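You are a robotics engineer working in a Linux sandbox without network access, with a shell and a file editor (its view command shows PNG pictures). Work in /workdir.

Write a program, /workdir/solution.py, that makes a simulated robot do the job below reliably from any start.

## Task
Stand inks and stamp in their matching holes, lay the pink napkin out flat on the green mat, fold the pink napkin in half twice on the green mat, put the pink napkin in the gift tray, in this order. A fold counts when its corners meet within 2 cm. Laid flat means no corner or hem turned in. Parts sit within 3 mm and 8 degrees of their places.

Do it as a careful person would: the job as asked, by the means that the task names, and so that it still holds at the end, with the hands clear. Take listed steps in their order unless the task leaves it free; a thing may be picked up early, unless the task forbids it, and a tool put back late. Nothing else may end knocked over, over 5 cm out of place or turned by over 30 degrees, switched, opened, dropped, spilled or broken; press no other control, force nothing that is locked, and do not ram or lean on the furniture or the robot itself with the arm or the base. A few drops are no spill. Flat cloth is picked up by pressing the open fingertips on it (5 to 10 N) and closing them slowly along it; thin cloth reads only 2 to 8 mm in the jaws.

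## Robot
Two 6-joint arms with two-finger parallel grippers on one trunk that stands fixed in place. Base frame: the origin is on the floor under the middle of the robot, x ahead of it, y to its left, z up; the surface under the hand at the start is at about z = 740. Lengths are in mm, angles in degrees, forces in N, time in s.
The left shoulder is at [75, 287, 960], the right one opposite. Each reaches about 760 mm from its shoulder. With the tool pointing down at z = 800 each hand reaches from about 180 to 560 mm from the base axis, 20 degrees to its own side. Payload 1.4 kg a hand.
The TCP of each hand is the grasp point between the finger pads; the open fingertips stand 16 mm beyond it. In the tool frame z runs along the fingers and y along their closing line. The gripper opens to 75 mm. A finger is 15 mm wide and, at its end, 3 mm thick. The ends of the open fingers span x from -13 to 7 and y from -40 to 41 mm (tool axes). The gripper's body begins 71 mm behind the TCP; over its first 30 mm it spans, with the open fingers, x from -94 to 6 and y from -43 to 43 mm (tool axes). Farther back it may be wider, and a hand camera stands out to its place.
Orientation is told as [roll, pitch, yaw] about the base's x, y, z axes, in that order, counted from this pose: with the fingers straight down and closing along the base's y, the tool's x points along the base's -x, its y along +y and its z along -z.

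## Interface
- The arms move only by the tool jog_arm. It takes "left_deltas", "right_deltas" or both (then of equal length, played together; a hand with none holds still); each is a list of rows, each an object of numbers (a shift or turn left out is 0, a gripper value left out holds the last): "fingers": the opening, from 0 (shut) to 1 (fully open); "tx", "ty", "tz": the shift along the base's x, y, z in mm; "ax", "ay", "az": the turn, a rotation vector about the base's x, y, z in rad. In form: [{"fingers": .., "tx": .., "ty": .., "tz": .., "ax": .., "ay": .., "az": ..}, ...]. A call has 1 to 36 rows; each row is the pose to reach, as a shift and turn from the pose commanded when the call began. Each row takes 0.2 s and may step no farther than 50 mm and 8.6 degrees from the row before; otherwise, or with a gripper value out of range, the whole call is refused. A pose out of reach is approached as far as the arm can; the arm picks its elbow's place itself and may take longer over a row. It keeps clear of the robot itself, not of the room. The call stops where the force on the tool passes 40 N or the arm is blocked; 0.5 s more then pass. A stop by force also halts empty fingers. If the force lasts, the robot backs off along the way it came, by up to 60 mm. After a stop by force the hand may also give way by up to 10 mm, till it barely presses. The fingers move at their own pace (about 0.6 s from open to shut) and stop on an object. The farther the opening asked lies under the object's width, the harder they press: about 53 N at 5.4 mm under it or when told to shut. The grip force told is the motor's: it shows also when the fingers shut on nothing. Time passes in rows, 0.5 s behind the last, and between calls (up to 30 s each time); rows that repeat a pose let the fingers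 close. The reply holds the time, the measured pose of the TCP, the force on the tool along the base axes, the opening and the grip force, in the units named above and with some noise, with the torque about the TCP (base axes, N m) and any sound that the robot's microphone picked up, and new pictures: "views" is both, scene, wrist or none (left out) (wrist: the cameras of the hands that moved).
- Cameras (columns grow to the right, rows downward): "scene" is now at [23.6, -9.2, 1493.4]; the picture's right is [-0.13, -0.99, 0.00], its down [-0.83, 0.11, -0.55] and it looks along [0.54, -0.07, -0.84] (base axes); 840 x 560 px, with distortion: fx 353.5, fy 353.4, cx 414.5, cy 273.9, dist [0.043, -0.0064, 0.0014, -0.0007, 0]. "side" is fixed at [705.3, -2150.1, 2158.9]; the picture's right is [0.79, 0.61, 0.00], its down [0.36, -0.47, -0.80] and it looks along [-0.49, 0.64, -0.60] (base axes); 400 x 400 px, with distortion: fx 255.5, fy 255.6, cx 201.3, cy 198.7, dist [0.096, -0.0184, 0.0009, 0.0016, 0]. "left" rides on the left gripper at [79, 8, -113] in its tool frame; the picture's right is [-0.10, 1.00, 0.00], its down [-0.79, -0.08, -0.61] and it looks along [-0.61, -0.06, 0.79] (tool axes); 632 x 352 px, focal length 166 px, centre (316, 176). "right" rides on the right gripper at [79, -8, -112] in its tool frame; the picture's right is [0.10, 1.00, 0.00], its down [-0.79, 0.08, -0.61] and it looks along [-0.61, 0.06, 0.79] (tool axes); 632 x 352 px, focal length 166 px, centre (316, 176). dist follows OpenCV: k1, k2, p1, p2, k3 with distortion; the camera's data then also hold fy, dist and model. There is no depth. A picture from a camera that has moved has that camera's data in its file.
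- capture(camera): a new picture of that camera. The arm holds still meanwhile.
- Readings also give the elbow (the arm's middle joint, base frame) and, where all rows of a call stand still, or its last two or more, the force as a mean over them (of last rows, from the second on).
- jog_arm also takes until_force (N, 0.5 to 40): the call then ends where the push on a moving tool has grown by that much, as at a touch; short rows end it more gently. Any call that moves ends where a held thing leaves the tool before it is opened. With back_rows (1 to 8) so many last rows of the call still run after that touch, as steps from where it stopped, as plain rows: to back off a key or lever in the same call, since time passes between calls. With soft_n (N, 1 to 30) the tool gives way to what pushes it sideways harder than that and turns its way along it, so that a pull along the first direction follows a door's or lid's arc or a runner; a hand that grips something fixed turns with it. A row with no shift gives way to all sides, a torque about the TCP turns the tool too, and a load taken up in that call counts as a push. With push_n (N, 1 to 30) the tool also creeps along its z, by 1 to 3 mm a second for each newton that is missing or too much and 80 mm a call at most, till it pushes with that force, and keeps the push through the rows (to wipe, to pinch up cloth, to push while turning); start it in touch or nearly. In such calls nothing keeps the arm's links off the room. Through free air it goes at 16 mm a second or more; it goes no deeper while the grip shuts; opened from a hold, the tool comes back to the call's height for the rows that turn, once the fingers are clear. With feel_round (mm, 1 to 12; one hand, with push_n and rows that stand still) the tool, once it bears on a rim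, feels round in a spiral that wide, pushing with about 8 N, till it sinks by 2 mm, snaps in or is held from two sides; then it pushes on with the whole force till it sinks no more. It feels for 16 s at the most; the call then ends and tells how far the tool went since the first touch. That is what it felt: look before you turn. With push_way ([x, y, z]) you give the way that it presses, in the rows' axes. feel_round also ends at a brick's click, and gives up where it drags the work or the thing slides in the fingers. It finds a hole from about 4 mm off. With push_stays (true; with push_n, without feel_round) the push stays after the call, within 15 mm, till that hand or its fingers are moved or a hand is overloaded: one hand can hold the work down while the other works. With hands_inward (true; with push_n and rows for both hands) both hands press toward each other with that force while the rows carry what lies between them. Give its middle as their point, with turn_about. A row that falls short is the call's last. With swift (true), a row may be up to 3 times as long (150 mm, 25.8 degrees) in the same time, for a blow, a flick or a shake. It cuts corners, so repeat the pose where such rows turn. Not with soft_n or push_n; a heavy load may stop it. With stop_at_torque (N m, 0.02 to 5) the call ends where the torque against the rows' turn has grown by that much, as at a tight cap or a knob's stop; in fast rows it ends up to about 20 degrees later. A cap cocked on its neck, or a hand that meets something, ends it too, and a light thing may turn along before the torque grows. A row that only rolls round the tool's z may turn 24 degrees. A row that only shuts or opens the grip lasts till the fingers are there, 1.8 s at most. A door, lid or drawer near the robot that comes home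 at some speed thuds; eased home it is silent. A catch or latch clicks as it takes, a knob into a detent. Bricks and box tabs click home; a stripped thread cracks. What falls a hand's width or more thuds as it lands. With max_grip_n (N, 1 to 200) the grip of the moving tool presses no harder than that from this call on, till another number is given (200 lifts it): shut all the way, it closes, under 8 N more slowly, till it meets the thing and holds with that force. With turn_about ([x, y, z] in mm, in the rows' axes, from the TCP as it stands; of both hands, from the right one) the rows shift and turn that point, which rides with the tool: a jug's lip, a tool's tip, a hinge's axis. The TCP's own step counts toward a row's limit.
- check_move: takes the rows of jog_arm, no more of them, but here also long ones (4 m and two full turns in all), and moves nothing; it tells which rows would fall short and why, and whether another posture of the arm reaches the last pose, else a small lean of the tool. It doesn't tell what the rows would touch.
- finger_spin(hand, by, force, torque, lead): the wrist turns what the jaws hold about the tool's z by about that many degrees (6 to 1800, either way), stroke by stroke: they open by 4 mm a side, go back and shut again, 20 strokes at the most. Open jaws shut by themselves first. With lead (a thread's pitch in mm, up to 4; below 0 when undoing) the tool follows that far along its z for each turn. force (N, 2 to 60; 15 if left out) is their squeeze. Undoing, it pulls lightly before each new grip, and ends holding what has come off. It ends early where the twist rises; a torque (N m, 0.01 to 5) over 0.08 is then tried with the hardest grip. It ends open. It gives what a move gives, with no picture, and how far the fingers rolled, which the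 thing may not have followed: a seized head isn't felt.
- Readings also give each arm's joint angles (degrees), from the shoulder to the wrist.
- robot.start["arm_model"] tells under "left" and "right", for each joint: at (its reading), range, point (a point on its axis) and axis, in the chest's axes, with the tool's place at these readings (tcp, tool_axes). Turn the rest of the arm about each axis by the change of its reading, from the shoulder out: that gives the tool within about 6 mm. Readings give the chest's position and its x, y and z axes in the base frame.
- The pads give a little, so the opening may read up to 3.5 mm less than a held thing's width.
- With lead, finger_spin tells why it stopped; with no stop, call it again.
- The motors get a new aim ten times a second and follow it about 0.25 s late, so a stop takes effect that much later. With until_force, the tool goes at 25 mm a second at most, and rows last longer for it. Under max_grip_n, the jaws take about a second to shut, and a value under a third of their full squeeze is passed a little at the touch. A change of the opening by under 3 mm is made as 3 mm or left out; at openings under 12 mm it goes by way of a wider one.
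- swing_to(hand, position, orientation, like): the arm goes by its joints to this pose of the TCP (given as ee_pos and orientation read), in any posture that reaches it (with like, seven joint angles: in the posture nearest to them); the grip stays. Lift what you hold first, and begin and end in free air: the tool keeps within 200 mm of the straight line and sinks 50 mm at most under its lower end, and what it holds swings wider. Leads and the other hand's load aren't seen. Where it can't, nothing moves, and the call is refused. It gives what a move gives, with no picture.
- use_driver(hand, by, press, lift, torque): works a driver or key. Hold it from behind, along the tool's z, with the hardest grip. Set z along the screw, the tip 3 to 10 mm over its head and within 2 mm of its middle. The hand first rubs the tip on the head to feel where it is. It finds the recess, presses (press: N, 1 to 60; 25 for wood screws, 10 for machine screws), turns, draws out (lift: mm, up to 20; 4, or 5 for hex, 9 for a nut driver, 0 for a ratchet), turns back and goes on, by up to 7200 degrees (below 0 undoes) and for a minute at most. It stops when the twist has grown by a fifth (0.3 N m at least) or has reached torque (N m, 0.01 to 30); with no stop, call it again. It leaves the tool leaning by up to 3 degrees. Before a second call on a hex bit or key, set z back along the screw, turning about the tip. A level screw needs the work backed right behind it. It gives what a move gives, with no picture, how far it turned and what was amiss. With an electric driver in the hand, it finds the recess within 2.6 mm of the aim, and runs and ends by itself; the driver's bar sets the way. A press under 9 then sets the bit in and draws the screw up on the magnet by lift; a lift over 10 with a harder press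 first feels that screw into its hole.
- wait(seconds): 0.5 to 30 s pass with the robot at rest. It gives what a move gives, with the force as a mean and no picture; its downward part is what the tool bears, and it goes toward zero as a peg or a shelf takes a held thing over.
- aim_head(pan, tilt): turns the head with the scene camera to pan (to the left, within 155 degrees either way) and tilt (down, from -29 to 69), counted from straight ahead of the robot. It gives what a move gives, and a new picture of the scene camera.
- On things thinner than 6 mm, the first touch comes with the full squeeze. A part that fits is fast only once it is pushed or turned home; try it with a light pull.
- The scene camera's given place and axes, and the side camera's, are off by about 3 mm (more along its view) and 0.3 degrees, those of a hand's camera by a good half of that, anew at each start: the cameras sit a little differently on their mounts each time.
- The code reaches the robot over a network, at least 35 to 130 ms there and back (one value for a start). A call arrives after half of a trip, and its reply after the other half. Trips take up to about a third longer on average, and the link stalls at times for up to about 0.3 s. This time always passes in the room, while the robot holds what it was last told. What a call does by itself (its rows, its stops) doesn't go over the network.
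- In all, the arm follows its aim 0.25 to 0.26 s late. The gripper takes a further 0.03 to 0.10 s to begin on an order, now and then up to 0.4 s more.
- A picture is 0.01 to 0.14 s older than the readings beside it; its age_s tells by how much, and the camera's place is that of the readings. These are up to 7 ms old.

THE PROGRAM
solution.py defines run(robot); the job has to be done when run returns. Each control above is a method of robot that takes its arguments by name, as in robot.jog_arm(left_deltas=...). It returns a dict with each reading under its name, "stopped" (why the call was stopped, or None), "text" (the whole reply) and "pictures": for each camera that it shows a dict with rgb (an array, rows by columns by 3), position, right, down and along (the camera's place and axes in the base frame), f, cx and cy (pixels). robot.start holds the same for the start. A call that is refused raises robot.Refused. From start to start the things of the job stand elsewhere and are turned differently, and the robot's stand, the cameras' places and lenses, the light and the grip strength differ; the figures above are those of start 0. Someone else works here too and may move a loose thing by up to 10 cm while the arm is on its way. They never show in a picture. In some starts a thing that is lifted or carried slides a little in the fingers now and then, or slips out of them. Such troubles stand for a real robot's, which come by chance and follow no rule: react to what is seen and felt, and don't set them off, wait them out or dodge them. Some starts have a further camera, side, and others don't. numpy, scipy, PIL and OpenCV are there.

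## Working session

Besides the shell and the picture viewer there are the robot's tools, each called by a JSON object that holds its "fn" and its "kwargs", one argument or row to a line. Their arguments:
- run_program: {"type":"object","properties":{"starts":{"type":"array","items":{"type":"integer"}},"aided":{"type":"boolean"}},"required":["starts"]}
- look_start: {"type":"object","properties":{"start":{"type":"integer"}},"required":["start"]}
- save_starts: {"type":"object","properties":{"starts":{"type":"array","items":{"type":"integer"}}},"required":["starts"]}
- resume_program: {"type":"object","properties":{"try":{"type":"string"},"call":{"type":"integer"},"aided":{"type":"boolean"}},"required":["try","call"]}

Start 0 reads:
t: 0.0
left_ee_pos: [264.2, 77.7, 1008.9]
left_orientation: [0.5, -0.5, -0.6]
left_force: [0.0, 0.5, 0.2]
left_ft_torque: [0.0, -0.03, -0.02]
left_width: 75.0
left_grasp_force: 0.1
left_joint angles: [42.2, 13.9, 0.0, 82.2, 83.8, 90.7, 41.6]
left_elbow: [122.1, 244.2, 1216.0]
right_ee_pos: [324.3, -284.6, 956.2]
right_orientation: [0.7, 0.0, 0.3]
right_force: [0.1, -0.7, 0.5]
right_ft_torque: [0.03, -0.02, 0.01]
right_width: 75.0
right_grasp_force: 0.0
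right_joint angles: [2.5, 8.2, 0.0, 101.2, 70.6, 89.3, 2.3]
right_elbow: [118.2, -297.1, 1220.8]
chest position: [-0.2, -0.1, 960.1]
chest axes: [[1.0, -0.0002, 0.0], [0.0002, 1.0, 0.0], [0.0, 0.0, 1.0]]
head pan, tilt: [-7.5, 56.8]
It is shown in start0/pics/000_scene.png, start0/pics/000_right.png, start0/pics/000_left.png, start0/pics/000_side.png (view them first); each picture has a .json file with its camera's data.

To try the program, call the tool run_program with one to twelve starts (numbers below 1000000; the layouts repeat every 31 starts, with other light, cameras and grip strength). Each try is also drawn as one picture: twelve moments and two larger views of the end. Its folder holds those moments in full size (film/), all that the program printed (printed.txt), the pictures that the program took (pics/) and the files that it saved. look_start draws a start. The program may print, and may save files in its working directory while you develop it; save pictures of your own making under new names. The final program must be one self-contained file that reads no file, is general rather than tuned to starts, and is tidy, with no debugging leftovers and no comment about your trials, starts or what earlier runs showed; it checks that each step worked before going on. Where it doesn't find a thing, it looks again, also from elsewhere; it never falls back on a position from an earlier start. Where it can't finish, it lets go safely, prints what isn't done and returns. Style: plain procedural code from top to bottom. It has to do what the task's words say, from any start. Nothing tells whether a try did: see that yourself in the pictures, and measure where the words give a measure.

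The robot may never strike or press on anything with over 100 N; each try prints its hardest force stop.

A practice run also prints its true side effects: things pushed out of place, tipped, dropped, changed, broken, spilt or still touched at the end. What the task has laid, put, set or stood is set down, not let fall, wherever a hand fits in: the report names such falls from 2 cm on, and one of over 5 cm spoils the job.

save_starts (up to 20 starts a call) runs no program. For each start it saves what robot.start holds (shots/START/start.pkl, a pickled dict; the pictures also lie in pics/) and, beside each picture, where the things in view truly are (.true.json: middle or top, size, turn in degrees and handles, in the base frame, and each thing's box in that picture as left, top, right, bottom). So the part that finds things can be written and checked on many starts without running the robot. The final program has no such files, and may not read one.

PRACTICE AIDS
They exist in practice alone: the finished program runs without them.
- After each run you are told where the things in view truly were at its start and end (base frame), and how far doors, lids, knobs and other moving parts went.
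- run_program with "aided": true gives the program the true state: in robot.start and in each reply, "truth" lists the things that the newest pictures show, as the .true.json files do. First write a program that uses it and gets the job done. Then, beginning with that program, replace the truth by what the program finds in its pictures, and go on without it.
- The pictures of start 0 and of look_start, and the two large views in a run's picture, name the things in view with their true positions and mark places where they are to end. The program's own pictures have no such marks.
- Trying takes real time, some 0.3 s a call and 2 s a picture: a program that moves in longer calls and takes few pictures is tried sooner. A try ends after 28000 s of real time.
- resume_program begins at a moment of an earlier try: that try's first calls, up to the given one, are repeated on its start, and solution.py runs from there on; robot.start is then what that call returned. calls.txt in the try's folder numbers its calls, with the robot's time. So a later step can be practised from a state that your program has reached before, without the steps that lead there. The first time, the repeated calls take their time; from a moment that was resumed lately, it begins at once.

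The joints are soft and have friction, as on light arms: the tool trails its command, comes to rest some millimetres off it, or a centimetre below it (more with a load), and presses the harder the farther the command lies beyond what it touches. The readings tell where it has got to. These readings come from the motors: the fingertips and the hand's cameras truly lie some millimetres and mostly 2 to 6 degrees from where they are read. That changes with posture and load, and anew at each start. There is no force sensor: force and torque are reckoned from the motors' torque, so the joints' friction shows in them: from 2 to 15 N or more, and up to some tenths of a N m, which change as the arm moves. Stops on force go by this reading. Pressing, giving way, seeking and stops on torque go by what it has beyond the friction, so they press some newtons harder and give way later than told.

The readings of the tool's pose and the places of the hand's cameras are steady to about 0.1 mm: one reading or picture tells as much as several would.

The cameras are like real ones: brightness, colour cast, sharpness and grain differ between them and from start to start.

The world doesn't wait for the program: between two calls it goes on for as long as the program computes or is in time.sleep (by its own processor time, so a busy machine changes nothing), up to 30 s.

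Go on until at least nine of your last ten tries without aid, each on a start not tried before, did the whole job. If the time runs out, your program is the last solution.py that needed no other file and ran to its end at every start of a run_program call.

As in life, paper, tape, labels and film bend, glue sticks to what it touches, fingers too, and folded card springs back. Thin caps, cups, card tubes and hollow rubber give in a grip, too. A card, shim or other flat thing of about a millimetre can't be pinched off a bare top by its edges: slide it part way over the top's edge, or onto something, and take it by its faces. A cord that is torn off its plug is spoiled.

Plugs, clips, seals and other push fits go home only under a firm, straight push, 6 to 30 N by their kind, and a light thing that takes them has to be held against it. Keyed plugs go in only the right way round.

```bash
cd /workdir; ls -laR . | head -50; cat start0/pics/*.json; nproc; free -g; python3 -V
```

```text
.:
total 16
drwxr-xr-x  4 agent agent 4096 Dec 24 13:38 .
drwxr-xr-x 22 root  root  4096 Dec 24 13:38 ..
drwxr-xr-x  2 agent agent 4096 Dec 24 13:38 pics
drwxr-xr-x  3 agent agent 4096 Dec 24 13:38 start0

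./pics:
total 8
drwxr-xr-x 2 agent agent 4096 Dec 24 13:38 .
drwxr-xr-x 4 agent agent 4096 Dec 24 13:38 ..

./start0:
total 12
drwxr-xr-x 3 agent agent 4096 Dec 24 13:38 .
drwxr-xr-x 4 agent agent 4096 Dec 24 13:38 ..
drwxr-xr-x 2 agent agent 4096 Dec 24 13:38 pics

./start0/pics:
total 1496
drwxr-xr-x 2 agent agent   4096 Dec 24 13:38 .
drwxr-xr-x 3 agent agent   4096 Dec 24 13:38 ..
-rw-r--r-- 1 agent agent    196 Jan  1  1970 000_left.json
-rw-r--r-- 1 agent agent 356309 Jan  1  1970 000_left.png
-rw-r--r-- 1 agent agent    196 Jan  1  1970 000_right.json
-rw-r--r-- 1 agent agent 328972 Jan  1  1970 000_right.png
-rw-r--r-- 1 agent agent    272 Jan  1  1970 000_scene.json
-rw-r--r-- 1 agent agent 578834 Jan  1  1970 000_scene.png
-rw-r--r-- 1 agent agent    274 Jan  1  1970 000_side.json
-rw-r--r-- 1 agent agent 235157 Jan  1  1970 000_side.png
{"position": [184.0, 85.7, 1121.6], "right": [0.1077, 0.9941, 0.0095], "down": [0.7809, -0.0905, 0.6181], "along": [0.6154, -0.0591, -0.7861], "f": 165.9, "cx": 316.0, "cy": 176.0, "age_s": 0.055}{"position": [245.6, -294.6, 1067.6], "right": [-0.1027, 0.9946, 0.012], "down": [0.7862, 0.0737, 0.6135], "along": [0.6093, 0.0724, -0.7896], "f": 165.9, "cx": 316.0, "cy": 176.0, "age_s": 0.053}{"position": [23.6, -9.2, 1493.4], "right": [-0.1312, -0.9914, 0.0], "down": [-0.8294, 0.1098, -0.5477], "along": [0.543, -0.0719, -0.8367], "f": 353.5, "cx": 414.5, "cy": 273.9, "fy": 353.4, "dist": [0.043, -0.0064, 0.0014, -0.0007, 0], "model": "radial", "age_s": 0.047}{"position": [705.3, -2150.1, 2158.9], "right": [0.7949, 0.6067, 0.0], "down": [0.3611, -0.4732, -0.8036], "along": [-0.4875, 0.6388, -0.5952], "f": 255.5, "cx": 201.3, "cy": 198.7, "fy": 255.6, "dist": [0.096, -0.0184, 0.0009, 0.0016, 0], "model": "radial", "age_s": 0.047}2
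               total        used        free      shared  buff/cache   available
Mem:               3           0           3           0           0           3
Swap:              0           0           0
Python 3.13.15
```

View /workdir/start0/pics/000_scene.png

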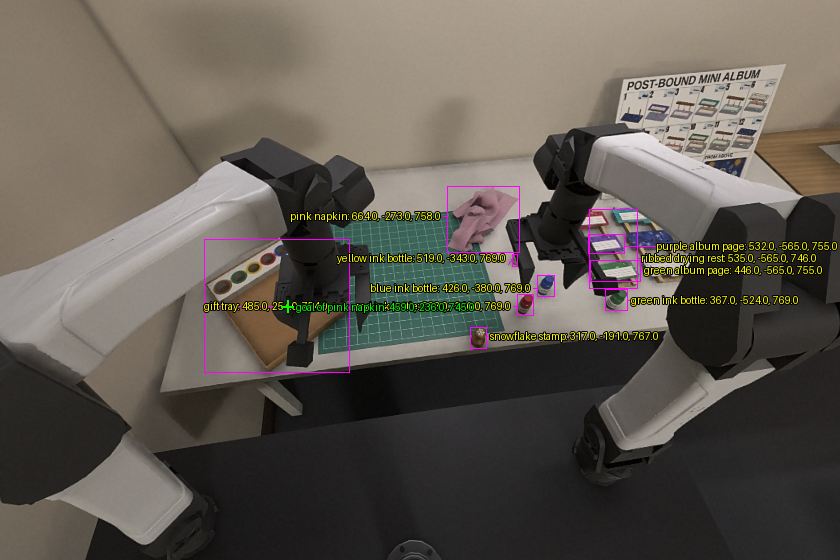

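View /workdir/start0/pics/000_right.png

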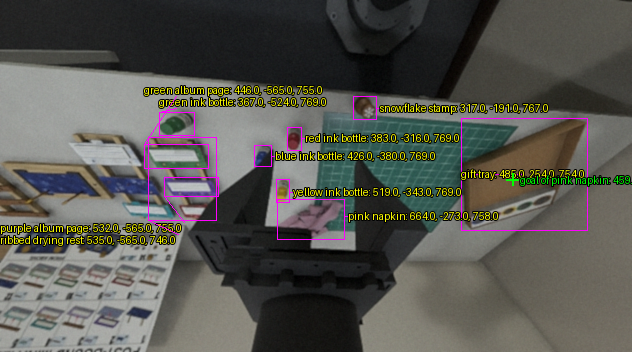

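View /workdir/start0/pics/000_left.png

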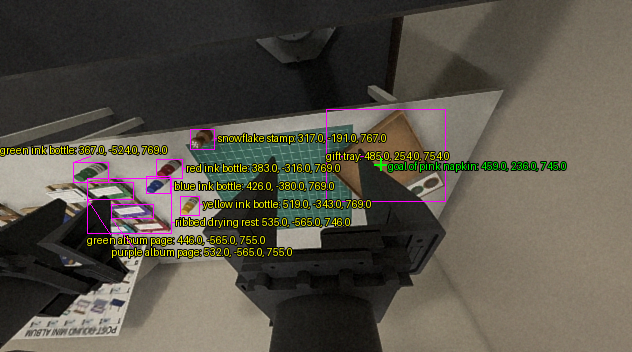

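View /workdir/start0/pics/000_side.png

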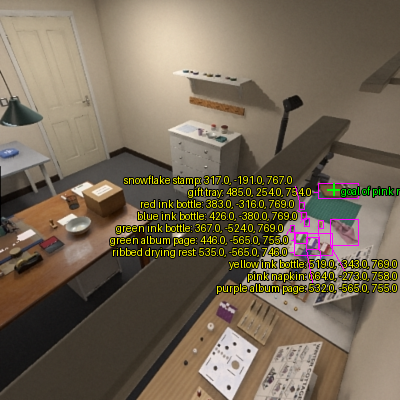

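{"fn": "save_starts", "kwargs": {
  "starts": [0,1,2,3,4,5,6,7,8,9,10,11,12,13,14,15,16,17,18,19]
}}

```text
shots/0: start.pkl, pics/000_scene.true.json, pics/000_right.true.json, pics/000_left.true.json, pics/000_side.true.json
shots/1: start.pkl, pics/000_scene.true.json, pics/000_right.true.json, pics/000_left.true.json, pics/000_side.true.json
shots/2: start.pkl, pics/000_scene.true.json, pics/000_right.true.json, pics/000_left.true.json, pics/000_side.true.json
shots/3: start.pkl, pics/000_scene.true.json, pics/000_right.true.json, pics/000_left.true.json, pics/000_side.true.json
shots/4: start.pkl, pics/000_scene.true.json, pics/000_right.true.json, pics/000_left.true.json, pics/000_side.true.json
shots/5: start.pkl, pics/000_scene.true.json, pics/000_right.true.json, pics/000_left.true.json, pics/000_side.true.json
shots/6: start.pkl, pics/000_scene.true.json, pics/000_right.true.json, pics/000_left.true.json, pics/000_side.true.json
shots/7: start.pkl, pics/000_scene.true.json, pics/000_right.true.json, pics/000_left.true.json, pics/000_side.true.json
shots/8: start.pkl, pics/000_scene.true.json, pics/000_right.true.json, pics/000_left.true.json, pics/000_side.true.json
shots/9: start.pkl, pics/000_scene.true.json, pics/000_right.true.json, pics/000_left.true.json, pics/000_side.true.json
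shots/10: start.pkl, pics/000_scene.true.json, pics/000_right.true.json, pics/000_left.true.json, pics/000_side.true.json
shots/11: start.pkl, pics/000_scene.true.json, pics/000_right.true.json, pics/000_left.true.json, pics/000_side.true.json
shots/12: start.pkl, pics/000_scene.true.json, pics/000_right.true.json, pics/000_left.true.json, pics/000_side.true.json
shots/13: start.pkl, pics/000_scene.true.json, pics/000_right.true.json, pics/000_left.true.json, pics/000_side.true.json
shots/14: start.pkl, pics/000_scene.true.json, pics/000_right.true.json, pics/000_left.true.json, pics/000_side.true.json
shots/15: start.pkl, pics/000_scene.true.json, pics/000_right.true.json, pics/000_left.true.json, pics/000_side.true.json
shots/16: start.pkl, pics/000_scene.true.json, pics/000_right.true.json, pics/000_left.true.json, pics/000_side.true.json
shots/17: start.pkl, pics/000_scene.true.json, pics/000_right.true.json, pics/000_left.true.json, pics/000_side.true.json
shots/18: start.pkl, pics/000_scene.true.json, pics/000_right.true.json, pics/000_left.true.json, pics/000_side.true.json
shots/19: start.pkl, pics/000_scene.true.json, pics/000_right.true.json, pics/000_left.true.json, pics/000_side.true.json
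```

```bash
cd /workdir; ls -R shots/0; cat shots/0/pics/000_scene.true.json; echo; python3 -c "
import pickle
d=pickle.load(open('shots/0/start.pkl','rb'))
for k,v in d.items():
    if k=='pictures':
        for c,p in v.items(): print(c,{a:(b.shape if hasattr(b,'shape') else b) for a,b in p.items()})
    else: print(k,':',v)
"; pip list 2>/dev/null
```

```text
shots/0:
pics
start.pkl

shots/0/pics:
000_left.json
000_left.png
000_left.true.json
000_right.json
000_right.png
000_right.true.json
000_scene.json
000_scene.png
000_scene.true.json
000_side.json
000_side.png
000_side.true.json
{"time_s": 0.0, "things": [{"name": "gift tray", "centre": [485.0, 254.0, 754.0], "size": [210.0, 280.0, 26.0], "yaw": 125.0, "tilt": 0, "foot_top_z": [740.0, 769.0], "box": [204, 239, 349, 372]}, {"name": "blue ink bottle", "centre": [426.0, -380.0, 769.0], "size": [26.0, 26.0, 58.0], "yaw": -170.0, "tilt": 0, "foot_top_z": [740.0, 798.0], "box": [537, 275, 554, 296]}, {"name": "red ink bottle", "centre": [383.0, -316.0, 769.0], "size": [26.0, 26.0, 58.0], "yaw": 7.0, "tilt": 0, "foot_top_z": [740.0, 798.0], "box": [517, 294, 533, 315]}, {"name": "yellow ink bottle", "centre": [519.0, -343.0, 769.0], "size": [26.0, 26.0, 58.0], "yaw": 130.0, "tilt": 0, "foot_top_z": [740.0, 798.0], "box": [512, 254, 517, 266]}, {"name": "green ink bottle", "centre": [367.0, -524.0, 769.0], "size": [26.0, 26.0, 58.0], "yaw": 126.0, "tilt": 0, "foot_top_z": [740.0, 798.0], "box": [605, 289, 627, 310]}, {"name": "snowflake stamp", "centre": [317.0, -191.0, 767.0], "size": [30.0, 30.0, 54.0], "yaw": -138.0, "tilt": 0, "foot_top_z": [740.0, 794.0], "box": [470, 327, 486, 348]}, {"name": "pink napkin", "centre": [664.0, -273.0, 758.0], "corners": [[789.0, -346.0, 741.0], [591.0, -175.0, 743.0], [560.0, -214.0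, 751.0], [736.0, -416.0, 741.0]], "top_z": 799.0, "own_corners": [[612.0, -191.0, 744.0], [620.0, -289.0, 741.0], [736.0, -416.0, 741.0], [676.0, -217.0, 756.0]], "lies_open": 0.24, "box": [447, 186, 519, 252]}, {"name": "green mat", "top": [525.0, -50.0, 742.0], "size": [420.0, 380.0], "yaw": -90.0}, {"name": "gift tray", "top": [459.0, 236.0, 745.0], "size": [202.0, 210.0], "yaw": 125.0}, {"name": "green album page", "centre": [446.0, -565.0, 755.0], "size": [110.0, 57.0, 6.0], "yaw": -87.0, "tilt": 0, "foot_top_z": [752.0, 758.0], "box": [590, 260, 640, 281]}, {"name": "purple album page", "centre": [532.0, -565.0, 755.0], "size": [110.0, 57.0, 6.0], "yaw": -88.0, "tilt": 0, "foot_top_z": [752.0, 758.0], "box": [588, 234, 624, 253]}, {"name": "ribbed drying rest", "centre": [535.0, -565.0, 746.0], "size": [82.0, 250.0, 12.0], "yaw": -90.0, "tilt": 0, "foot_top_z": [740.0, 752.0], "box": [589, 209, 637, 288]}]}
stopped : None
text : t: 0.0
left_ee_pos: [264.2, 77.7, 1008.9]
left_orientation: [0.5, -0.5, -0.6]
left_force: [0.0, 0.5, 0.2]
left_ft_torque: [0.0, -0.03, -0.02]
left_width: 75.0
left_grasp_force: 0.1
left_joint angles: [42.2, 13.9, 0.0, 82.2, 83.8, 90.7, 41.6]
left_elbow: [122.1, 244.2, 1216.0]
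right_ee_pos: [324.3, -284.6, 956.2]
right_orientation: [0.7, 0.0, 0.3]
right_force: [0.1, -0.7, 0.5]
right_ft_torque: [0.03, -0.02, 0.01]
right_width: 75.0
right_grasp_force: 0.0
right_joint angles: [2.5, 8.2, 0.0, 101.2, 70.6, 89.3, 2.3]
right_elbow: [118.2, -297.1, 1220.8]
chest position: [-0.2, -0.1, 960.1]
chest axes: [[1.0, -0.0002, 0.0], [0.0002, 1.0, 0.0], [0.0, 0.0, 1.0]]
head pan, tilt: [-7.5, 56.8]
t : 0.0
left_ee_pos : [264.2, 77.7, 1008.9]
left_orientation : [0.5, -0.5, -0.6]
left_force : [0.0, 0.5, 0.2]
left_ft_torque : [0.0, -0.03, -0.02]
left_width : 75.0
left_grasp_force : 0.1
left_joint angles : [42.2, 13.9, 0.0, 82.2, 83.8, 90.7, 41.6]
left_elbow : [122.1, 244.2, 1216.0]
right_ee_pos : [324.3, -284.6, 956.2]
right_orientation : [0.7, 0.0, 0.3]
right_force : [0.1, -0.7, 0.5]
right_ft_torque : [0.03, -0.02, 0.01]
right_width : 75.0
right_grasp_force : 0.0
right_joint angles : [2.5, 8.2, 0.0, 101.2, 70.6, 89.3, 2.3]
right_elbow : [118.2, -297.1, 1220.8]
chest position : [-0.2, -0.1, 960.1]
chest axes : [[1.0, -0.0002, 0.0], [0.0002, 1.0, 0.0], [0.0, 0.0, 1.0]]
head pan, tilt : [-7.5, 56.8]
scene {'position': (3,), 'right': (3,), 'down': (3,), 'along': (3,), 'f': 353.5, 'cx': 414.5, 'cy': 273.9, 'fy': 353.4, 'dist': (5,), 'model': 'radial', 'age_s': 0.047, 'rgb': (560, 840, 3)}
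right {'position': (3,), 'right': (3,), 'down': (3,), 'along': (3,), 'f': 165.9, 'cx': 316.0, 'cy': 176.0, 'age_s': 0.053, 'rgb': (352, 632, 3)}
left {'position': (3,), 'right': (3,), 'down': (3,), 'along': (3,), 'f': 165.9, 'cx': 316.0, 'cy': 176.0, 'age_s': 0.055, 'rgb': (352, 632, 3)}
side {'position': (3,), 'right': (3,), 'down': (3,), 'along': (3,), 'f': 255.5, 'cx': 201.3, 'cy': 198.7, 'fy': 255.6, 'dist': (5,), 'model': 'radial', 'age_s': 0.047, 'rgb': (400, 400, 3)}
arm_model : {'left': {'at': [42.23, 13.9, 0.0, 82.25, 83.83, 90.66, 41.6], 'range': [[-148.0, 173.0], [-88.0, 118.0], [0.0, 0.0], [2.0, 175.0], [-88.0, 88.0], [2.0, 178.0], [-118.0, 118.0]], 'point': [[60.0, 300.0, -40.9], [74.8, 286.5, 0.0], [74.8, 286.5, 0.0], [121.8, 243.9, 256.3], [306.9, 75.9, 289.7], [336.2, 49.3, 215.7], [307.2, 76.2, 180.4]], 'axis': [[0.0, 0.0, -1.0], [0.6721, 0.7404, 0.0], [0.0, 0.0, 0.0], [0.6721, 0.7404, 0.0], [0.6721, 0.7404, 0.0], [0.7404, -0.6721, 0.0004], [-0.0081, -0.0083, 0.9999]], 'slides': [False, False, False, False, False, False, False], 'tcp': [264.3, 77.7, 49.0], 'tool_axes': [[-0.9999, 0.0111, -0.008], [0.011, 0.9999, 0.0084], [0.0081, 0.0083, -0.9999]]}, 'right': {'at': [2.54, 8.21, 0.0, 101.21, 70.55, 89.31, 2.26], 'range': [[-148.0, 173.0], [-88.0, 118.0], [0.0, 0.0], [2.0, 175.0], [-88.0, 88.0], [2.0, 178.0], [-118.0, 118.0]], 'point': [[60.0, -300.0, -40.9], [80.0, -299.1, 0.0], [80.0, -299.1, 0.0], [117.6, -297.4, 261.3], [368.4, -286.3, 236.4], [407.9, -284.6, 162.4], [368.4, -285.9, 127.1]], 'axis': [[0.0, 0.0, 1.0], [-0.0443, 0.999, 0.0], [0.0, 0.0, 0.0], [-0.0443, 0.999, 0.0], [-0.0443, 0.999, 0.0], [-0.999, -0.0443, -0.0004], [-0.0001, 0.012, -0.9999]], 'slides': [False, False, False, False, False, False, False], 'tcp': [324.4, -284.5, -3.9], 'tool_axes':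 [[-1.0, -0.0048, 0.0], [-0.0048, 0.9999, 0.012], [-0.0001, 0.012, -0.9999]]}}
```

```bash
cd /workdir; cat > show_truth.py <<'E'
import json,sys,glob,pickle
for s in map(int,sys.argv[1:]):
    seen={}
    for c in ['scene','left','right','side']:
        try: t=json.load(open(f'shots/{s}/pics/000_{c}.true.json'))
        except: continue
        for th in t['things']:
            seen.setdefault(th['name']+('_top' if 'top' in th else ''),th)
    d=pickle.load(open(f'shots/{s}/start.pkl','rb'))
    print('==',s,list(d['pictures']),d['left_ee_pos'],d['right_ee_pos'],d['head pan, tilt'],d['chest position'])
    for k,th in seen.items():
        if 'album' in k: continue
        if 'napkin' in k: print('  ',k,th['centre'],th['top_z'],th['lies_open'],th['own_corners'])
        else: print('  ',k,th.get('centre',th.get('top')),th['size'],th['yaw'])
E
python3 show_truth.py $(seq 0 19); python3 -c "
import numpy,scipy,cv2,PIL;print(numpy.__version__,scipy.__version__,cv2.__version__,PIL.__version__)"; python3 -c "import matplotlib" ; python3 -c "import mujoco"; which gcc g++ cc
```

```text
== 0 ['scene', 'right', 'left', 'side'] [264.2, 77.7, 1008.9] [324.3, -284.6, 956.2] [-7.5, 56.8] [-0.2, -0.1, 960.1]
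   gift tray [485.0, 254.0, 754.0] [210.0, 280.0, 26.0] 125.0
   blue ink bottle [426.0, -380.0, 769.0] [26.0, 26.0, 58.0] -170.0
   red ink bottle [383.0, -316.0, 769.0] [26.0, 26.0, 58.0] 7.0
   yellow ink bottle [519.0, -343.0, 769.0] [26.0, 26.0, 58.0] 130.0
   green ink bottle [367.0, -524.0, 769.0] [26.0, 26.0, 58.0] 126.0
   snowflake stamp [317.0, -191.0, 767.0] [30.0, 30.0, 54.0] -138.0
   pink napkin [664.0, -273.0, 758.0] 799.0 0.24 [[612.0, -191.0, 744.0], [620.0, -289.0, 741.0], [736.0, -416.0, 741.0], [676.0, -217.0, 756.0]]
   green mat_top [525.0, -50.0, 742.0] [420.0, 380.0] -90.0
   gift tray_top [459.0, 236.0, 745.0] [202.0, 210.0] 125.0
   ribbed drying rest [535.0, -565.0, 746.0] [82.0, 250.0, 12.0] -90.0
== 1 ['scene', 'right', 'left', 'side'] [260.2, 88.1, 989.3] [346.9, -186.6, 956.7] [5.5, 56.2] [-0.1, 0.1, 960.1]
   gift tray [519.0, 330.0, 754.0] [210.0, 280.0, 26.0] -34.0
   blue ink bottle [284.0, -362.0, 769.0] [26.0, 26.0, 58.0] 91.0
   red ink bottle [367.0, -340.0, 769.0] [26.0, 26.0, 58.0] -122.0
   yellow ink bottle [296.0, -278.0, 769.0] [26.0, 26.0, 58.0] 63.0
   green ink bottle [357.0, -425.0, 769.0] [26.0, 26.0, 58.0] 3.0
   snowflake stamp [275.0, -224.0, 767.0] [30.0, 30.0, 54.0] -166.0
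   pink napkin [514.0, -218.0, 758.0] 805.0 0.28 [[489.0, -134.0, 744.0], [484.0, -225.0, 741.0], [539.0, -379.0, 741.0], [571.0, -147.0, 743.0]]
   green mat_top [425.0, 0.0, 742.0] [420.0, 380.0] -90.0
   gift tray_top [537.0, 356.0, 745.0] [202.0, 210.0] -34.0
   ribbed drying rest [435.0, -515.0, 746.0] [82.0, 250.0, 12.0] -90.0
== 2 ['scene', 'right', 'left', 'side'] [271.5, 23.6, 984.1] [337.4, -246.5, 1020.2] [-6.9, 62.0] [0.1, -0.0, 960.1]
   gift tray [388.0, 220.0, 754.0] [210.0, 280.0, 26.0] -149.0
   blue ink bottle [219.0, -226.0, 769.0] [26.0, 26.0, 58.0] 35.0
   red ink bottle [311.0, -356.0, 769.0] [26.0, 26.0, 58.0] 108.0
   yellow ink bottle [404.0, -383.0, 769.0] [26.0, 26.0, 58.0] -34.0
   green ink bottle [259.0, -396.0, 769.0] [26.0, 26.0, 58.0] 0.0
   snowflake stamp [424.0, -454.0, 767.0] [30.0, 30.0, 54.0] 18.0
   pink napkin [561.0, -326.0, 756.0] 792.0 0.32 [[530.0, -233.0, 744.0], [513.0, -313.0, 741.0], [552.0, -492.0, 741.0], [644.0, -270.0, 741.0]]
   green mat_top [425.0, -100.0, 742.0] [420.0, 380.0] -90.0
   gift tray_top [405.0, 194.0, 746.0] [202.0, 210.0] -149.0
== 3 ['scene', 'right', 'left', 'side'] [271.5, 35.7, 995.6] [324.6, -222.4, 1001.6] [-8.0, 58.8] [0.1, -0.2, 960.0]
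   gift tray [474.0, 189.0, 755.0] [210.0, 280.0, 26.0] -77.0
   blue ink bottle [432.0, -309.0, 769.0] [26.0, 26.0, 58.0] -1.0
   red ink bottle [343.0, -348.0, 769.0] [26.0, 26.0, 58.0] -65.0
   yellow ink bottle [521.0, -435.0, 769.0] [26.0, 26.0, 58.0] 25.0
   green ink bottle [272.0, -208.0, 769.0] [26.0, 26.0, 58.0] -44.0
   snowflake stamp [342.0, -461.0, 767.0] [30.0, 30.0, 54.0] -3.0
   pink napkin [615.0, -313.0, 757.0] 797.0 0.25 [[602.0, -212.0, 744.0], [616.0, -328.0, 746.0], [668.0, -441.0, 741.0], [701.0, -274.0, 741.0]]
   green mat_top [475.0, -50.0, 742.0] [420.0, 380.0] -90.0
   gift tray_top [504.0, 196.0, 746.0] [202.0, 210.0] -77.0
== 4 ['scene', 'right', 'left', 'side'] [270.2, 37.9, 958.1] [320.3, -231.7, 1023.8] [-6.2, 61.7] [-0.1, -0.0, 960.0]
   gift tray [388.0, 236.0, 754.0] [210.0, 280.0, 26.0] -106.0
   blue ink bottle [435.0, -433.0, 769.0] [26.0, 26.0, 58.0] 65.0
   red ink bottle [354.0, -455.0, 769.0] [26.0, 26.0, 58.0] -106.0
   yellow ink bottle [290.0, -471.0, 769.0] [26.0, 26.0, 58.0] -139.0
   green ink bottle [312.0, -333.0, 769.0] [26.0, 26.0, 58.0] 13.0
   snowflake stamp [221.0, -222.0, 767.0] [30.0, 30.0, 54.0] -95.0
   pink napkin [548.0, -344.0, 757.0] 794.0 0.3 [[505.0, -264.0, 743.0], [503.0, -348.0, 741.0], [618.0, -449.0, 741.0], [654.0, -279.0, 741.0]]
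   green mat_top [425.0, -100.0, 742.0] [420.0, 380.0] -90.0
   gift tray_top [418.0, 228.0, 745.0] [202.0, 210.0] -106.0
== 5 ['scene', 'right', 'left', 'side'] [352.7, 179.2, 957.0] [316.5, -104.5, 956.5] [14.2, 62.8] [0.1, -0.0, 960.0]
   gift tray [440.0, 441.0, 754.0] [210.0, 280.0, 26.0] -171.0
   blue ink bottle [275.0, -201.0, 769.0] [26.0, 26.0, 58.0] -77.0
   red ink bottle [406.0, -221.0, 769.0] [26.0, 26.0, 58.0] -121.0
   yellow ink bottle [370.0, -312.0, 769.0] [26.0, 26.0, 58.0] 100.0
   green ink bottle [299.0, -318.0, 769.0] [26.0, 26.0, 58.0] 144.0
   snowflake stamp [328.0, -230.0, 767.0] [30.0, 30.0, 54.0] -169.0
   pink napkin [574.0, -107.0, 759.0] 803.0 0.35 [[539.0, -14.0, 743.0], [517.0, -111.0, 741.0], [622.0, -247.0, 741.0], [688.0, -46.0, 741.0]]
   green mat_top [425.0, 100.0, 742.0] [420.0, 380.0] -90.0
   gift tray_top [445.0, 410.0, 745.0] [202.0, 210.0] -171.0
   ribbed drying rest [435.0, -415.0, 746.0] [82.0, 250.0, 12.0] -90.0
== 6 ['scene', 'right', 'left', 'side'] [270.7, 47.4, 957.8] [372.6, -241.0, 956.9] [1.5, 60.7] [-0.0, 0.0, 959.9]
   gift tray [400.0, 293.0, 754.0] [210.0, 280.0, 26.0] -19.0
   blue ink bottle [427.0, -416.0, 769.0] [26.0, 26.0, 58.0] -157.0
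   red ink bottle [366.0, -354.0, 769.0] [26.0, 26.0, 58.0] -132.0
   yellow ink bottle [293.0, -333.0, 769.0] [26.0, 26.0, 58.0] -176.0
   green ink bottle [431.0, -324.0, 769.0] [26.0, 26.0, 58.0] -6.0
   snowflake stamp [370.0, -416.0, 767.0] [30.0, 30.0, 54.0] 3.0
   pink napkin [510.0, -298.0, 756.0] 799.0 0.33 [[497.0, -195.0, 743.0], [468.0, -276.0, 741.0], [535.0, -436.0, 741.0], [623.0, -248.0, 743.0]]
   green mat_top [475.0, -50.0, 742.0] [420.0, 380.0] -90.0
   gift tray_top [410.0, 322.0, 745.0] [202.0, 210.0] -19.0
   ribbed drying rest [485.0, -565.0, 746.0] [82.0, 250.0, 12.0] -90.0
== 7 ['scene', 'right', 'left', 'side'] [271.8, 33.7, 958.3] [331.0, -214.4, 956.5] [-12.2, 62.1] [-0.1, 0.1, 959.9]
   gift tray [400.0, 173.0, 755.0] [210.0, 280.0, 26.0] -148.0
   blue ink bottle [247.0, -486.0, 769.0] [26.0, 26.0, 58.0] 172.0
   red ink bottle [430.0, -325.0, 769.0] [26.0, 26.0, 58.0] -28.0
   yellow ink bottle [239.0, -354.0, 769.0] [26.0, 26.0, 58.0] -112.0
   green ink bottle [340.0, -326.0, 769.0] [26.0, 26.0, 58.0] -33.0
   snowflake stamp [443.0, -449.0, 767.0] [30.0, 30.0, 54.0] -119.0
   pink napkin [564.0, -265.0, 757.0] 803.0 0.28 [[543.0, -188.0, 743.0], [534.0, -283.0, 741.0], [627.0, -395.0, 741.0], [656.0, -207.0, 742.0]]
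   green mat_top [425.0, -50.0, 742.0] [420.0, 380.0] -90.0
   gift tray_top [417.0, 147.0, 746.0] [202.0, 210.0] -148.0
   ribbed drying rest [435.0, -565.0, 746.0] [82.0, 250.0, 12.0] -90.0
== 8 ['scene', 'right', 'left', 'side'] [258.7, 79.2, 1012.7] [308.7, -122.3, 956.7] [1.1, 60.0] [0.1, -0.0, 960.1]
   gift tray [521.0, 309.0, 755.0] [210.0, 280.0, 26.0] 25.0
   blue ink bottle [523.0, -349.0, 769.0] [26.0, 26.0, 58.0] 76.0
   red ink bottle [274.0, -296.0, 769.0] [26.0, 26.0, 58.0] 121.0
   yellow ink bottle [411.0, -350.0, 769.0] [26.0, 26.0, 58.0] -147.0
   green ink bottle [257.0, -187.0, 769.0] [26.0, 26.0, 58.0] 107.0
   snowflake stamp [377.0, -240.0, 767.0] [30.0, 30.0, 54.0] 41.0
   pink napkin [551.0, -159.0, 757.0] 793.0 0.33 [[526.0, -67.0, 744.0], [514.0, -161.0, 741.0], [577.0, -300.0, 741.0], [653.0, -97.0, 743.0]]
   green mat_top [475.0, 50.0, 742.0] [420.0, 380.0] -90.0
   gift tray_top [508.0, 337.0, 745.0] [202.0, 210.0] 25.0
   ribbed drying rest [485.0, -465.0, 746.0] [82.0, 250.0, 12.0] -90.0
== 9 ['scene', 'right', 'left', 'side'] [322.2, 78.6, 958.6] [291.4, -161.9, 1014.8] [-3.6, 61.2] [0.1, 0.1, 960.2]
   gift tray [460.0, 289.0, 754.0] [210.0, 280.0, 26.0] 151.0
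   blue ink bottle [371.0, -315.0, 769.0] [26.0, 26.0, 58.0] -159.0
   red ink bottle [319.0, -334.0, 769.0] [26.0, 26.0, 58.0] 6.0
   yellow ink bottle [401.0, -419.0, 769.0] [26.0, 26.0, 58.0] -99.0
   green ink bottle [227.0, -267.0, 769.0] [26.0, 26.0, 58.0] 31.0
   snowflake stamp [251.0, -456.0, 767.0] [30.0, 30.0, 54.0] 11.0
   pink napkin [528.0, -196.0, 758.0] 803.0 0.2 [[497.0, -117.0, 744.0], [505.0, -222.0, 741.0], [606.0, -317.0, 741.0], [547.0, -148.0, 768.0]]
   green mat_top [425.0, 0.0, 742.0] [420.0, 380.0] -90.0
   gift tray_top [445.0, 261.0, 746.0] [202.0, 210.0] 151.0
== 10 ['scene', 'right', 'left', 'side'] [271.0, 36.8, 983.6] [221.3, -499.8, 1014.0] [-4.5, 59.3] [0.0, -0.0, 959.8]
   gift tray [503.0, 238.0, 754.0] [210.0, 280.0, 26.0] 70.0
   blue ink bottle [419.0, -313.0, 769.0] [26.0, 26.0, 58.0] -172.0
   red ink bottle [466.0, -386.0, 769.0] [26.0, 26.0, 58.0] -72.0
   yellow ink bottle [271.0, -216.0, 769.0] [26.0, 26.0, 58.0] -107.0
   green ink bottle [337.0, -344.0, 769.0] [26.0, 26.0, 58.0] -88.0
   snowflake stamp [257.0, -357.0, 767.0] [30.0, 30.0, 54.0] -125.0
   pink napkin [623.0, -256.0, 760.0] 797.0 0.28 [[582.0, -176.0, 743.0], [571.0, -261.0, 741.0], [676.0, -394.0, 741.0], [639.0, -193.0, 749.0]]
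   green mat_top [475.0, -50.0, 742.0] [420.0, 380.0] -90.0
   gift tray_top [474.0, 248.0, 745.0] [202.0, 210.0] 70.0
   ribbed drying rest [485.0, -565.0, 746.0] [82.0, 250.0, 12.0] -90.0
== 11 ['scene', 'right', 'left', 'side'] [319.1, 91.6, 957.4] [350.5, -177.2, 957.2] [-0.4, 61.1] [0.1, 0.1, 960.1]
   gift tray [479.0, 272.0, 755.0] [210.0, 280.0, 26.0] -105.0
   blue ink bottle [481.0, -333.0, 769.0] [26.0, 26.0, 58.0] -167.0
   red ink bottle [375.0, -333.0, 769.0] [26.0, 26.0, 58.0] 103.0
   yellow ink bottle [283.0, -252.0, 769.0] [26.0, 26.0, 58.0] 163.0
   green ink bottle [399.0, -273.0, 769.0] [26.0, 26.0, 58.0] -94.0
   snowflake stamp [241.0, -376.0, 767.0] [30.0, 30.0, 54.0] -6.0
   pink napkin [539.0, -152.0, 758.0] 799.0 0.28 [[510.0, -65.0, 744.0], [503.0, -162.0, 741.0], [554.0, -315.0, 741.0], [601.0, -90.0, 743.0]]
   green mat_top [425.0, 50.0, 742.0] [420.0, 380.0] -90.0
   gift tray_top [509.0, 263.0, 746.0] [202.0, 210.0] -105.0
   ribbed drying rest [435.0, -465.0, 746.0] [82.0, 250.0, 12.0] -90.0
== 12 ['scene', 'right', 'left', 'side'] [343.4, 198.7, 956.6] [315.9, -108.8, 956.5] [6.8, 60.2] [-0.1, 0.2, 960.0]
   gift tray [527.0, 440.0, 753.0] [210.0, 280.0, 26.0] 86.0
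   blue ink bottle [292.0, -225.0, 769.0] [26.0, 26.0, 58.0] 163.0
   red ink bottle [413.0, -246.0, 769.0] [26.0, 26.0, 58.0] 160.0
   yellow ink bottle [461.0, -322.0, 769.0] [26.0, 26.0, 58.0] -49.0
   green ink bottle [351.0, -220.0, 769.0] [26.0, 26.0, 58.0] -1.0
   snowflake stamp [395.0, -333.0, 767.0] [30.0, 30.0, 54.0] 3.0
   pink napkin [587.0, -209.0, 758.0] 797.0 0.31 [[543.0, -123.0, 744.0], [531.0, -212.0, 741.0], [647.0, -341.0, 741.0], [688.0, -144.0, 741.0]]
   green mat_top [475.0, 50.0, 742.0] [420.0, 380.0] -90.0
   gift tray_top [496.0, 443.0, 744.0] [202.0, 210.0] 86.0
== 13 ['scene', 'right', 'left', 'side'] [258.5, 87.6, 1002.7] [302.7, -549.6, 959.2] [-3.0, 59.2] [-0.1, 0.1, 960.0]
   gift tray [424.0, 329.0, 754.0] [210.0, 280.0, 26.0] -2.0
   blue ink bottle [321.0, -279.0, 769.0] [26.0, 26.0, 58.0] -85.0
   red ink bottle [342.0, -345.0, 769.0] [26.0, 26.0, 58.0] 163.0
   yellow ink bottle [306.0, -449.0, 769.0] [26.0, 26.0, 58.0] 153.0
   green ink bottle [467.0, -261.0, 769.0] [26.0, 26.0, 58.0] 113.0
   snowflake stamp [414.0, -290.0, 767.0] [30.0, 30.0, 54.0] -121.0
   pink napkin [604.0, -270.0, 754.0] 783.0 0.28 [[577.0, -184.0, 744.0], [597.0, -289.0, 741.0], [681.0, -388.0, 741.0], [679.0, -206.0, 741.0]]
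   green mat_top [475.0, 0.0, 742.0] [420.0, 380.0] -90.0
   gift tray_top [425.0, 360.0, 745.0] [202.0, 210.0] -2.0
   ribbed drying rest [485.0, -515.0, 746.0] [82.0, 250.0, 12.0] -90.0
== 14 ['scene', 'right', 'left', 'side'] [317.4, 94.8, 957.4] [305.9, -136.4, 989.5] [0.2, 62.1] [-0.1, -0.0, 959.8]
   gift tray [413.0, 344.0, 754.0] [210.0, 280.0, 26.0] 170.0
   blue ink bottle [276.0, -484.0, 769.0] [26.0, 26.0, 58.0] 154.0
   red ink bottle [274.0, -245.0, 769.0] [26.0, 26.0, 58.0] -97.0
   yellow ink bottle [409.0, -284.0, 769.0] [26.0, 26.0, 58.0] -40.0
   green ink bottle [354.0, -275.0, 769.0] [26.0, 26.0, 58.0] -129.0
   snowflake stamp [269.0, -364.0, 767.0] [30.0, 30.0, 54.0] 159.0
   pink napkin [520.0, -192.0, 761.0] 799.0 0.22 [[495.0, -108.0, 743.0], [473.0, -192.0, 743.0], [552.0, -338.0, 741.0], [555.0, -131.0, 768.0]]
   green mat_top [425.0, 0.0, 742.0] [420.0, 380.0] -90.0
   gift tray_top [408.0, 314.0, 745.0] [202.0, 210.0] 170.0
== 15 ['scene', 'right', 'left', 'side'] [314.3, 108.8, 957.6] [341.7, -196.2, 956.3] [8.2, 60.3] [-0.1, 0.1, 960.0]
   gift tray [503.0, 356.0, 754.0] [210.0, 280.0, 26.0] -156.0
   blue ink bottle [354.0, -217.0, 769.0] [26.0, 26.0, 58.0] -145.0
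   red ink bottle [301.0, -292.0, 769.0] [26.0, 26.0, 58.0] -146.0
   yellow ink bottle [459.0, -272.0, 769.0] [26.0, 26.0, 58.0] -28.0
   green ink bottle [435.0, -340.0, 769.0] [26.0, 26.0, 58.0] -134.0
   snowflake stamp [279.0, -210.0, 767.0] [30.0, 30.0, 54.0] 145.0
   pink napkin [578.0, -177.0, 756.0] 793.0 0.27 [[554.0, -90.0, 743.0], [575.0, -196.0, 741.0], [626.0, -320.0, 741.0], [656.0, -111.0, 743.0]]
   green mat_top [475.0, 50.0, 742.0] [420.0, 380.0] -90.0
   gift tray_top [516.0, 328.0, 745.0] [202.0, 210.0] -156.0
   ribbed drying rest [485.0, -465.0, 746.0] [82.0, 250.0, 12.0] -90.0
== 16 ['scene', 'right', 'left', 'side'] [262.2, 78.4, 1017.9] [306.7, -125.7, 957.2] [1.8, 58.0] [-0.0, -0.3, 960.2]
   gift tray [562.0, 263.0, 755.0] [210.0, 280.0, 26.0] -112.0
   blue ink bottle [468.0, -217.0, 769.0] [26.0, 26.0, 58.0] -6.0
   red ink bottle [319.0, -198.0, 769.0] [26.0, 26.0, 58.0] 97.0
   yellow ink bottle [367.0, -384.0, 769.0] [26.0, 26.0, 58.0] 146.0
   green ink bottle [473.0, -301.0, 769.0] [26.0, 26.0, 58.0] 11.0
   snowflake stamp [387.0, -248.0, 767.0] [30.0, 30.0, 54.0] 132.0
   pink napkin [651.0, -212.0, 758.0] 803.0 0.28 [[600.0, -136.0, 744.0], [611.0, -222.0, 741.0], [736.0, -324.0, 741.0], [669.0, -125.0, 743.0]]
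   green mat_top [525.0, 50.0, 742.0] [420.0, 380.0] -90.0
   gift tray_top [590.0, 251.0, 746.0] [202.0, 210.0] -112.0
== 17 ['scene', 'right', 'left', 'side'] [299.5, 144.7, 1021.8] [298.4, -148.7, 978.2] [9.7, 65.9] [0.2, 0.1, 959.9]
   gift tray [360.0, 354.0, 754.0] [210.0, 280.0, 26.0] 74.0
   blue ink bottle [416.0, -317.0, 769.0] [26.0, 26.0, 58.0] 24.0
   red ink bottle [287.0, -275.0, 769.0] [26.0, 26.0, 58.0] -175.0
   yellow ink bottle [198.0, -262.0, 769.0] [26.0, 26.0, 58.0] -62.0
   green ink bottle [308.0, -216.0, 769.0] [26.0, 26.0, 58.0] -18.0
   snowflake stamp [274.0, -349.0, 767.0] [30.0, 30.0, 54.0] -69.0
   pink napkin [477.0, -186.0, 760.0] 802.0 0.21 [[443.0, -105.0, 743.0], [466.0, -221.0, 741.0], [538.0, -314.0, 741.0], [525.0, -116.0, 759.0]]
   green mat_top [375.0, 50.0, 742.0] [420.0, 380.0] -90.0
   gift tray_top [330.0, 362.0, 745.0] [202.0, 210.0] 74.0
   ribbed drying rest [385.0, -465.0, 746.0] [82.0, 250.0, 12.0] -90.0
== 18 ['scene', 'right', 'left', 'side'] [273.4, -9.1, 959.8] [229.5, -605.5, 956.1] [-20.3, 64.9] [-0.1, 0.0, 959.9]
   gift tray [414.0, 238.0, 753.0] [210.0, 280.0, 26.0] -85.0
   blue ink bottle [351.0, -394.0, 769.0] [26.0, 26.0, 58.0] 84.0
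   red ink bottle [293.0, -500.0, 769.0] [26.0, 26.0, 58.0] -126.0
   yellow ink bottle [293.0, -363.0, 769.0] [26.0, 26.0, 58.0] -129.0
   green ink bottle [440.0, -512.0, 769.0] [26.0, 26.0, 58.0] 107.0
   snowflake stamp [221.0, -224.0, 767.0] [30.0, 30.0, 54.0] -135.0
   pink napkin [551.0, -295.0, 757.0] 795.0 0.29 [[529.0, -204.0, 743.0], [494.0, -288.0, 743.0], [553.0, -454.0, 741.0], [651.0, -252.0, 741.0]]
   green mat_top [425.0, -100.0, 742.0] [420.0, 380.0] -90.0
   gift tray_top [445.0, 241.0, 744.0] [202.0, 210.0] -85.0
   ribbed drying rest [435.0, -615.0, 746.0] [82.0, 250.0, 12.0] -90.0
== 19 ['scene', 'right', 'left', 'side'] [271.6, 30.6, 958.3] [332.7, -289.8, 956.7] [0.2, 63.2] [0.0, 0.1, 959.9]
   gift tray [450.0, 241.0, 754.0] [210.0, 280.0, 26.0] 33.0
   blue ink bottle [349.0, -399.0, 769.0] [26.0, 26.0, 58.0] -121.0
   red ink bottle [221.0, -220.0, 770.0] [26.0, 26.0, 58.0] -146.0
   yellow ink bottle [380.0, -307.0, 769.0] [26.0, 26.0, 58.0] -82.0
   green ink bottle [284.0, -402.0, 769.0] [26.0, 26.0, 58.0] -113.0
   snowflake stamp [258.0, -344.0, 767.0] [30.0, 30.0, 54.0] -121.0
   pink napkin [587.0, -311.0, 758.0] 792.0 0.26 [[580.0, -218.0, 743.0], [535.0, -298.0, 741.0], [593.0, -438.0, 741.0], [650.0, -275.0, 743.0]]
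   green mat_top [425.0, -50.0, 742.0] [420.0, 380.0] -90.0
   gift tray_top [433.0, 267.0, 745.0] [202.0, 210.0] 33.0
   ribbed drying rest [435.0, -565.0, 746.0] [82.0, 250.0, 12.0] -90.0
2.3.5 1.16.1 4.12.0 12.3.0Traceback (most recent call last):
  File "<string>", line 1, in <module>
    import matplotlib
ModuleNotFoundError: No module named 'matplotlib'
which: no gcc in (/usr/local/sbin:/usr/local/bin:/usr/sbin:/usr/bin:/sbin:/bin)
which: no g++ in (/usr/local/sbin:/usr/local/bin:/usr/sbin:/usr/bin:/sbin:/bin)
which: no cc in (/usr/local/sbin:/usr/local/bin:/usr/sbin:/usr/bin:/sbin:/bin)
```

```bash
cd /workdir; python3 -c "
import pickle,cv2,numpy as np
for g in range(0,5):
    ims=[]
    for s in range(g*4,g*4+4):
        d=pickle.load(open(f'shots/{s}/start.pkl','rb'))
        im=d['pictures']['scene']['rgb'][:,:,::-1].copy()
        cv2.putText(im,str(s),(10,30),0,1,(0,255,255),2)
        ims.append(im)
    cv2.imwrite(f'pics/m{g}.png',np.vstack([np.hstack(ims[:2]),np.hstack(ims[2:])]))
"
```

```text
(no output)
```

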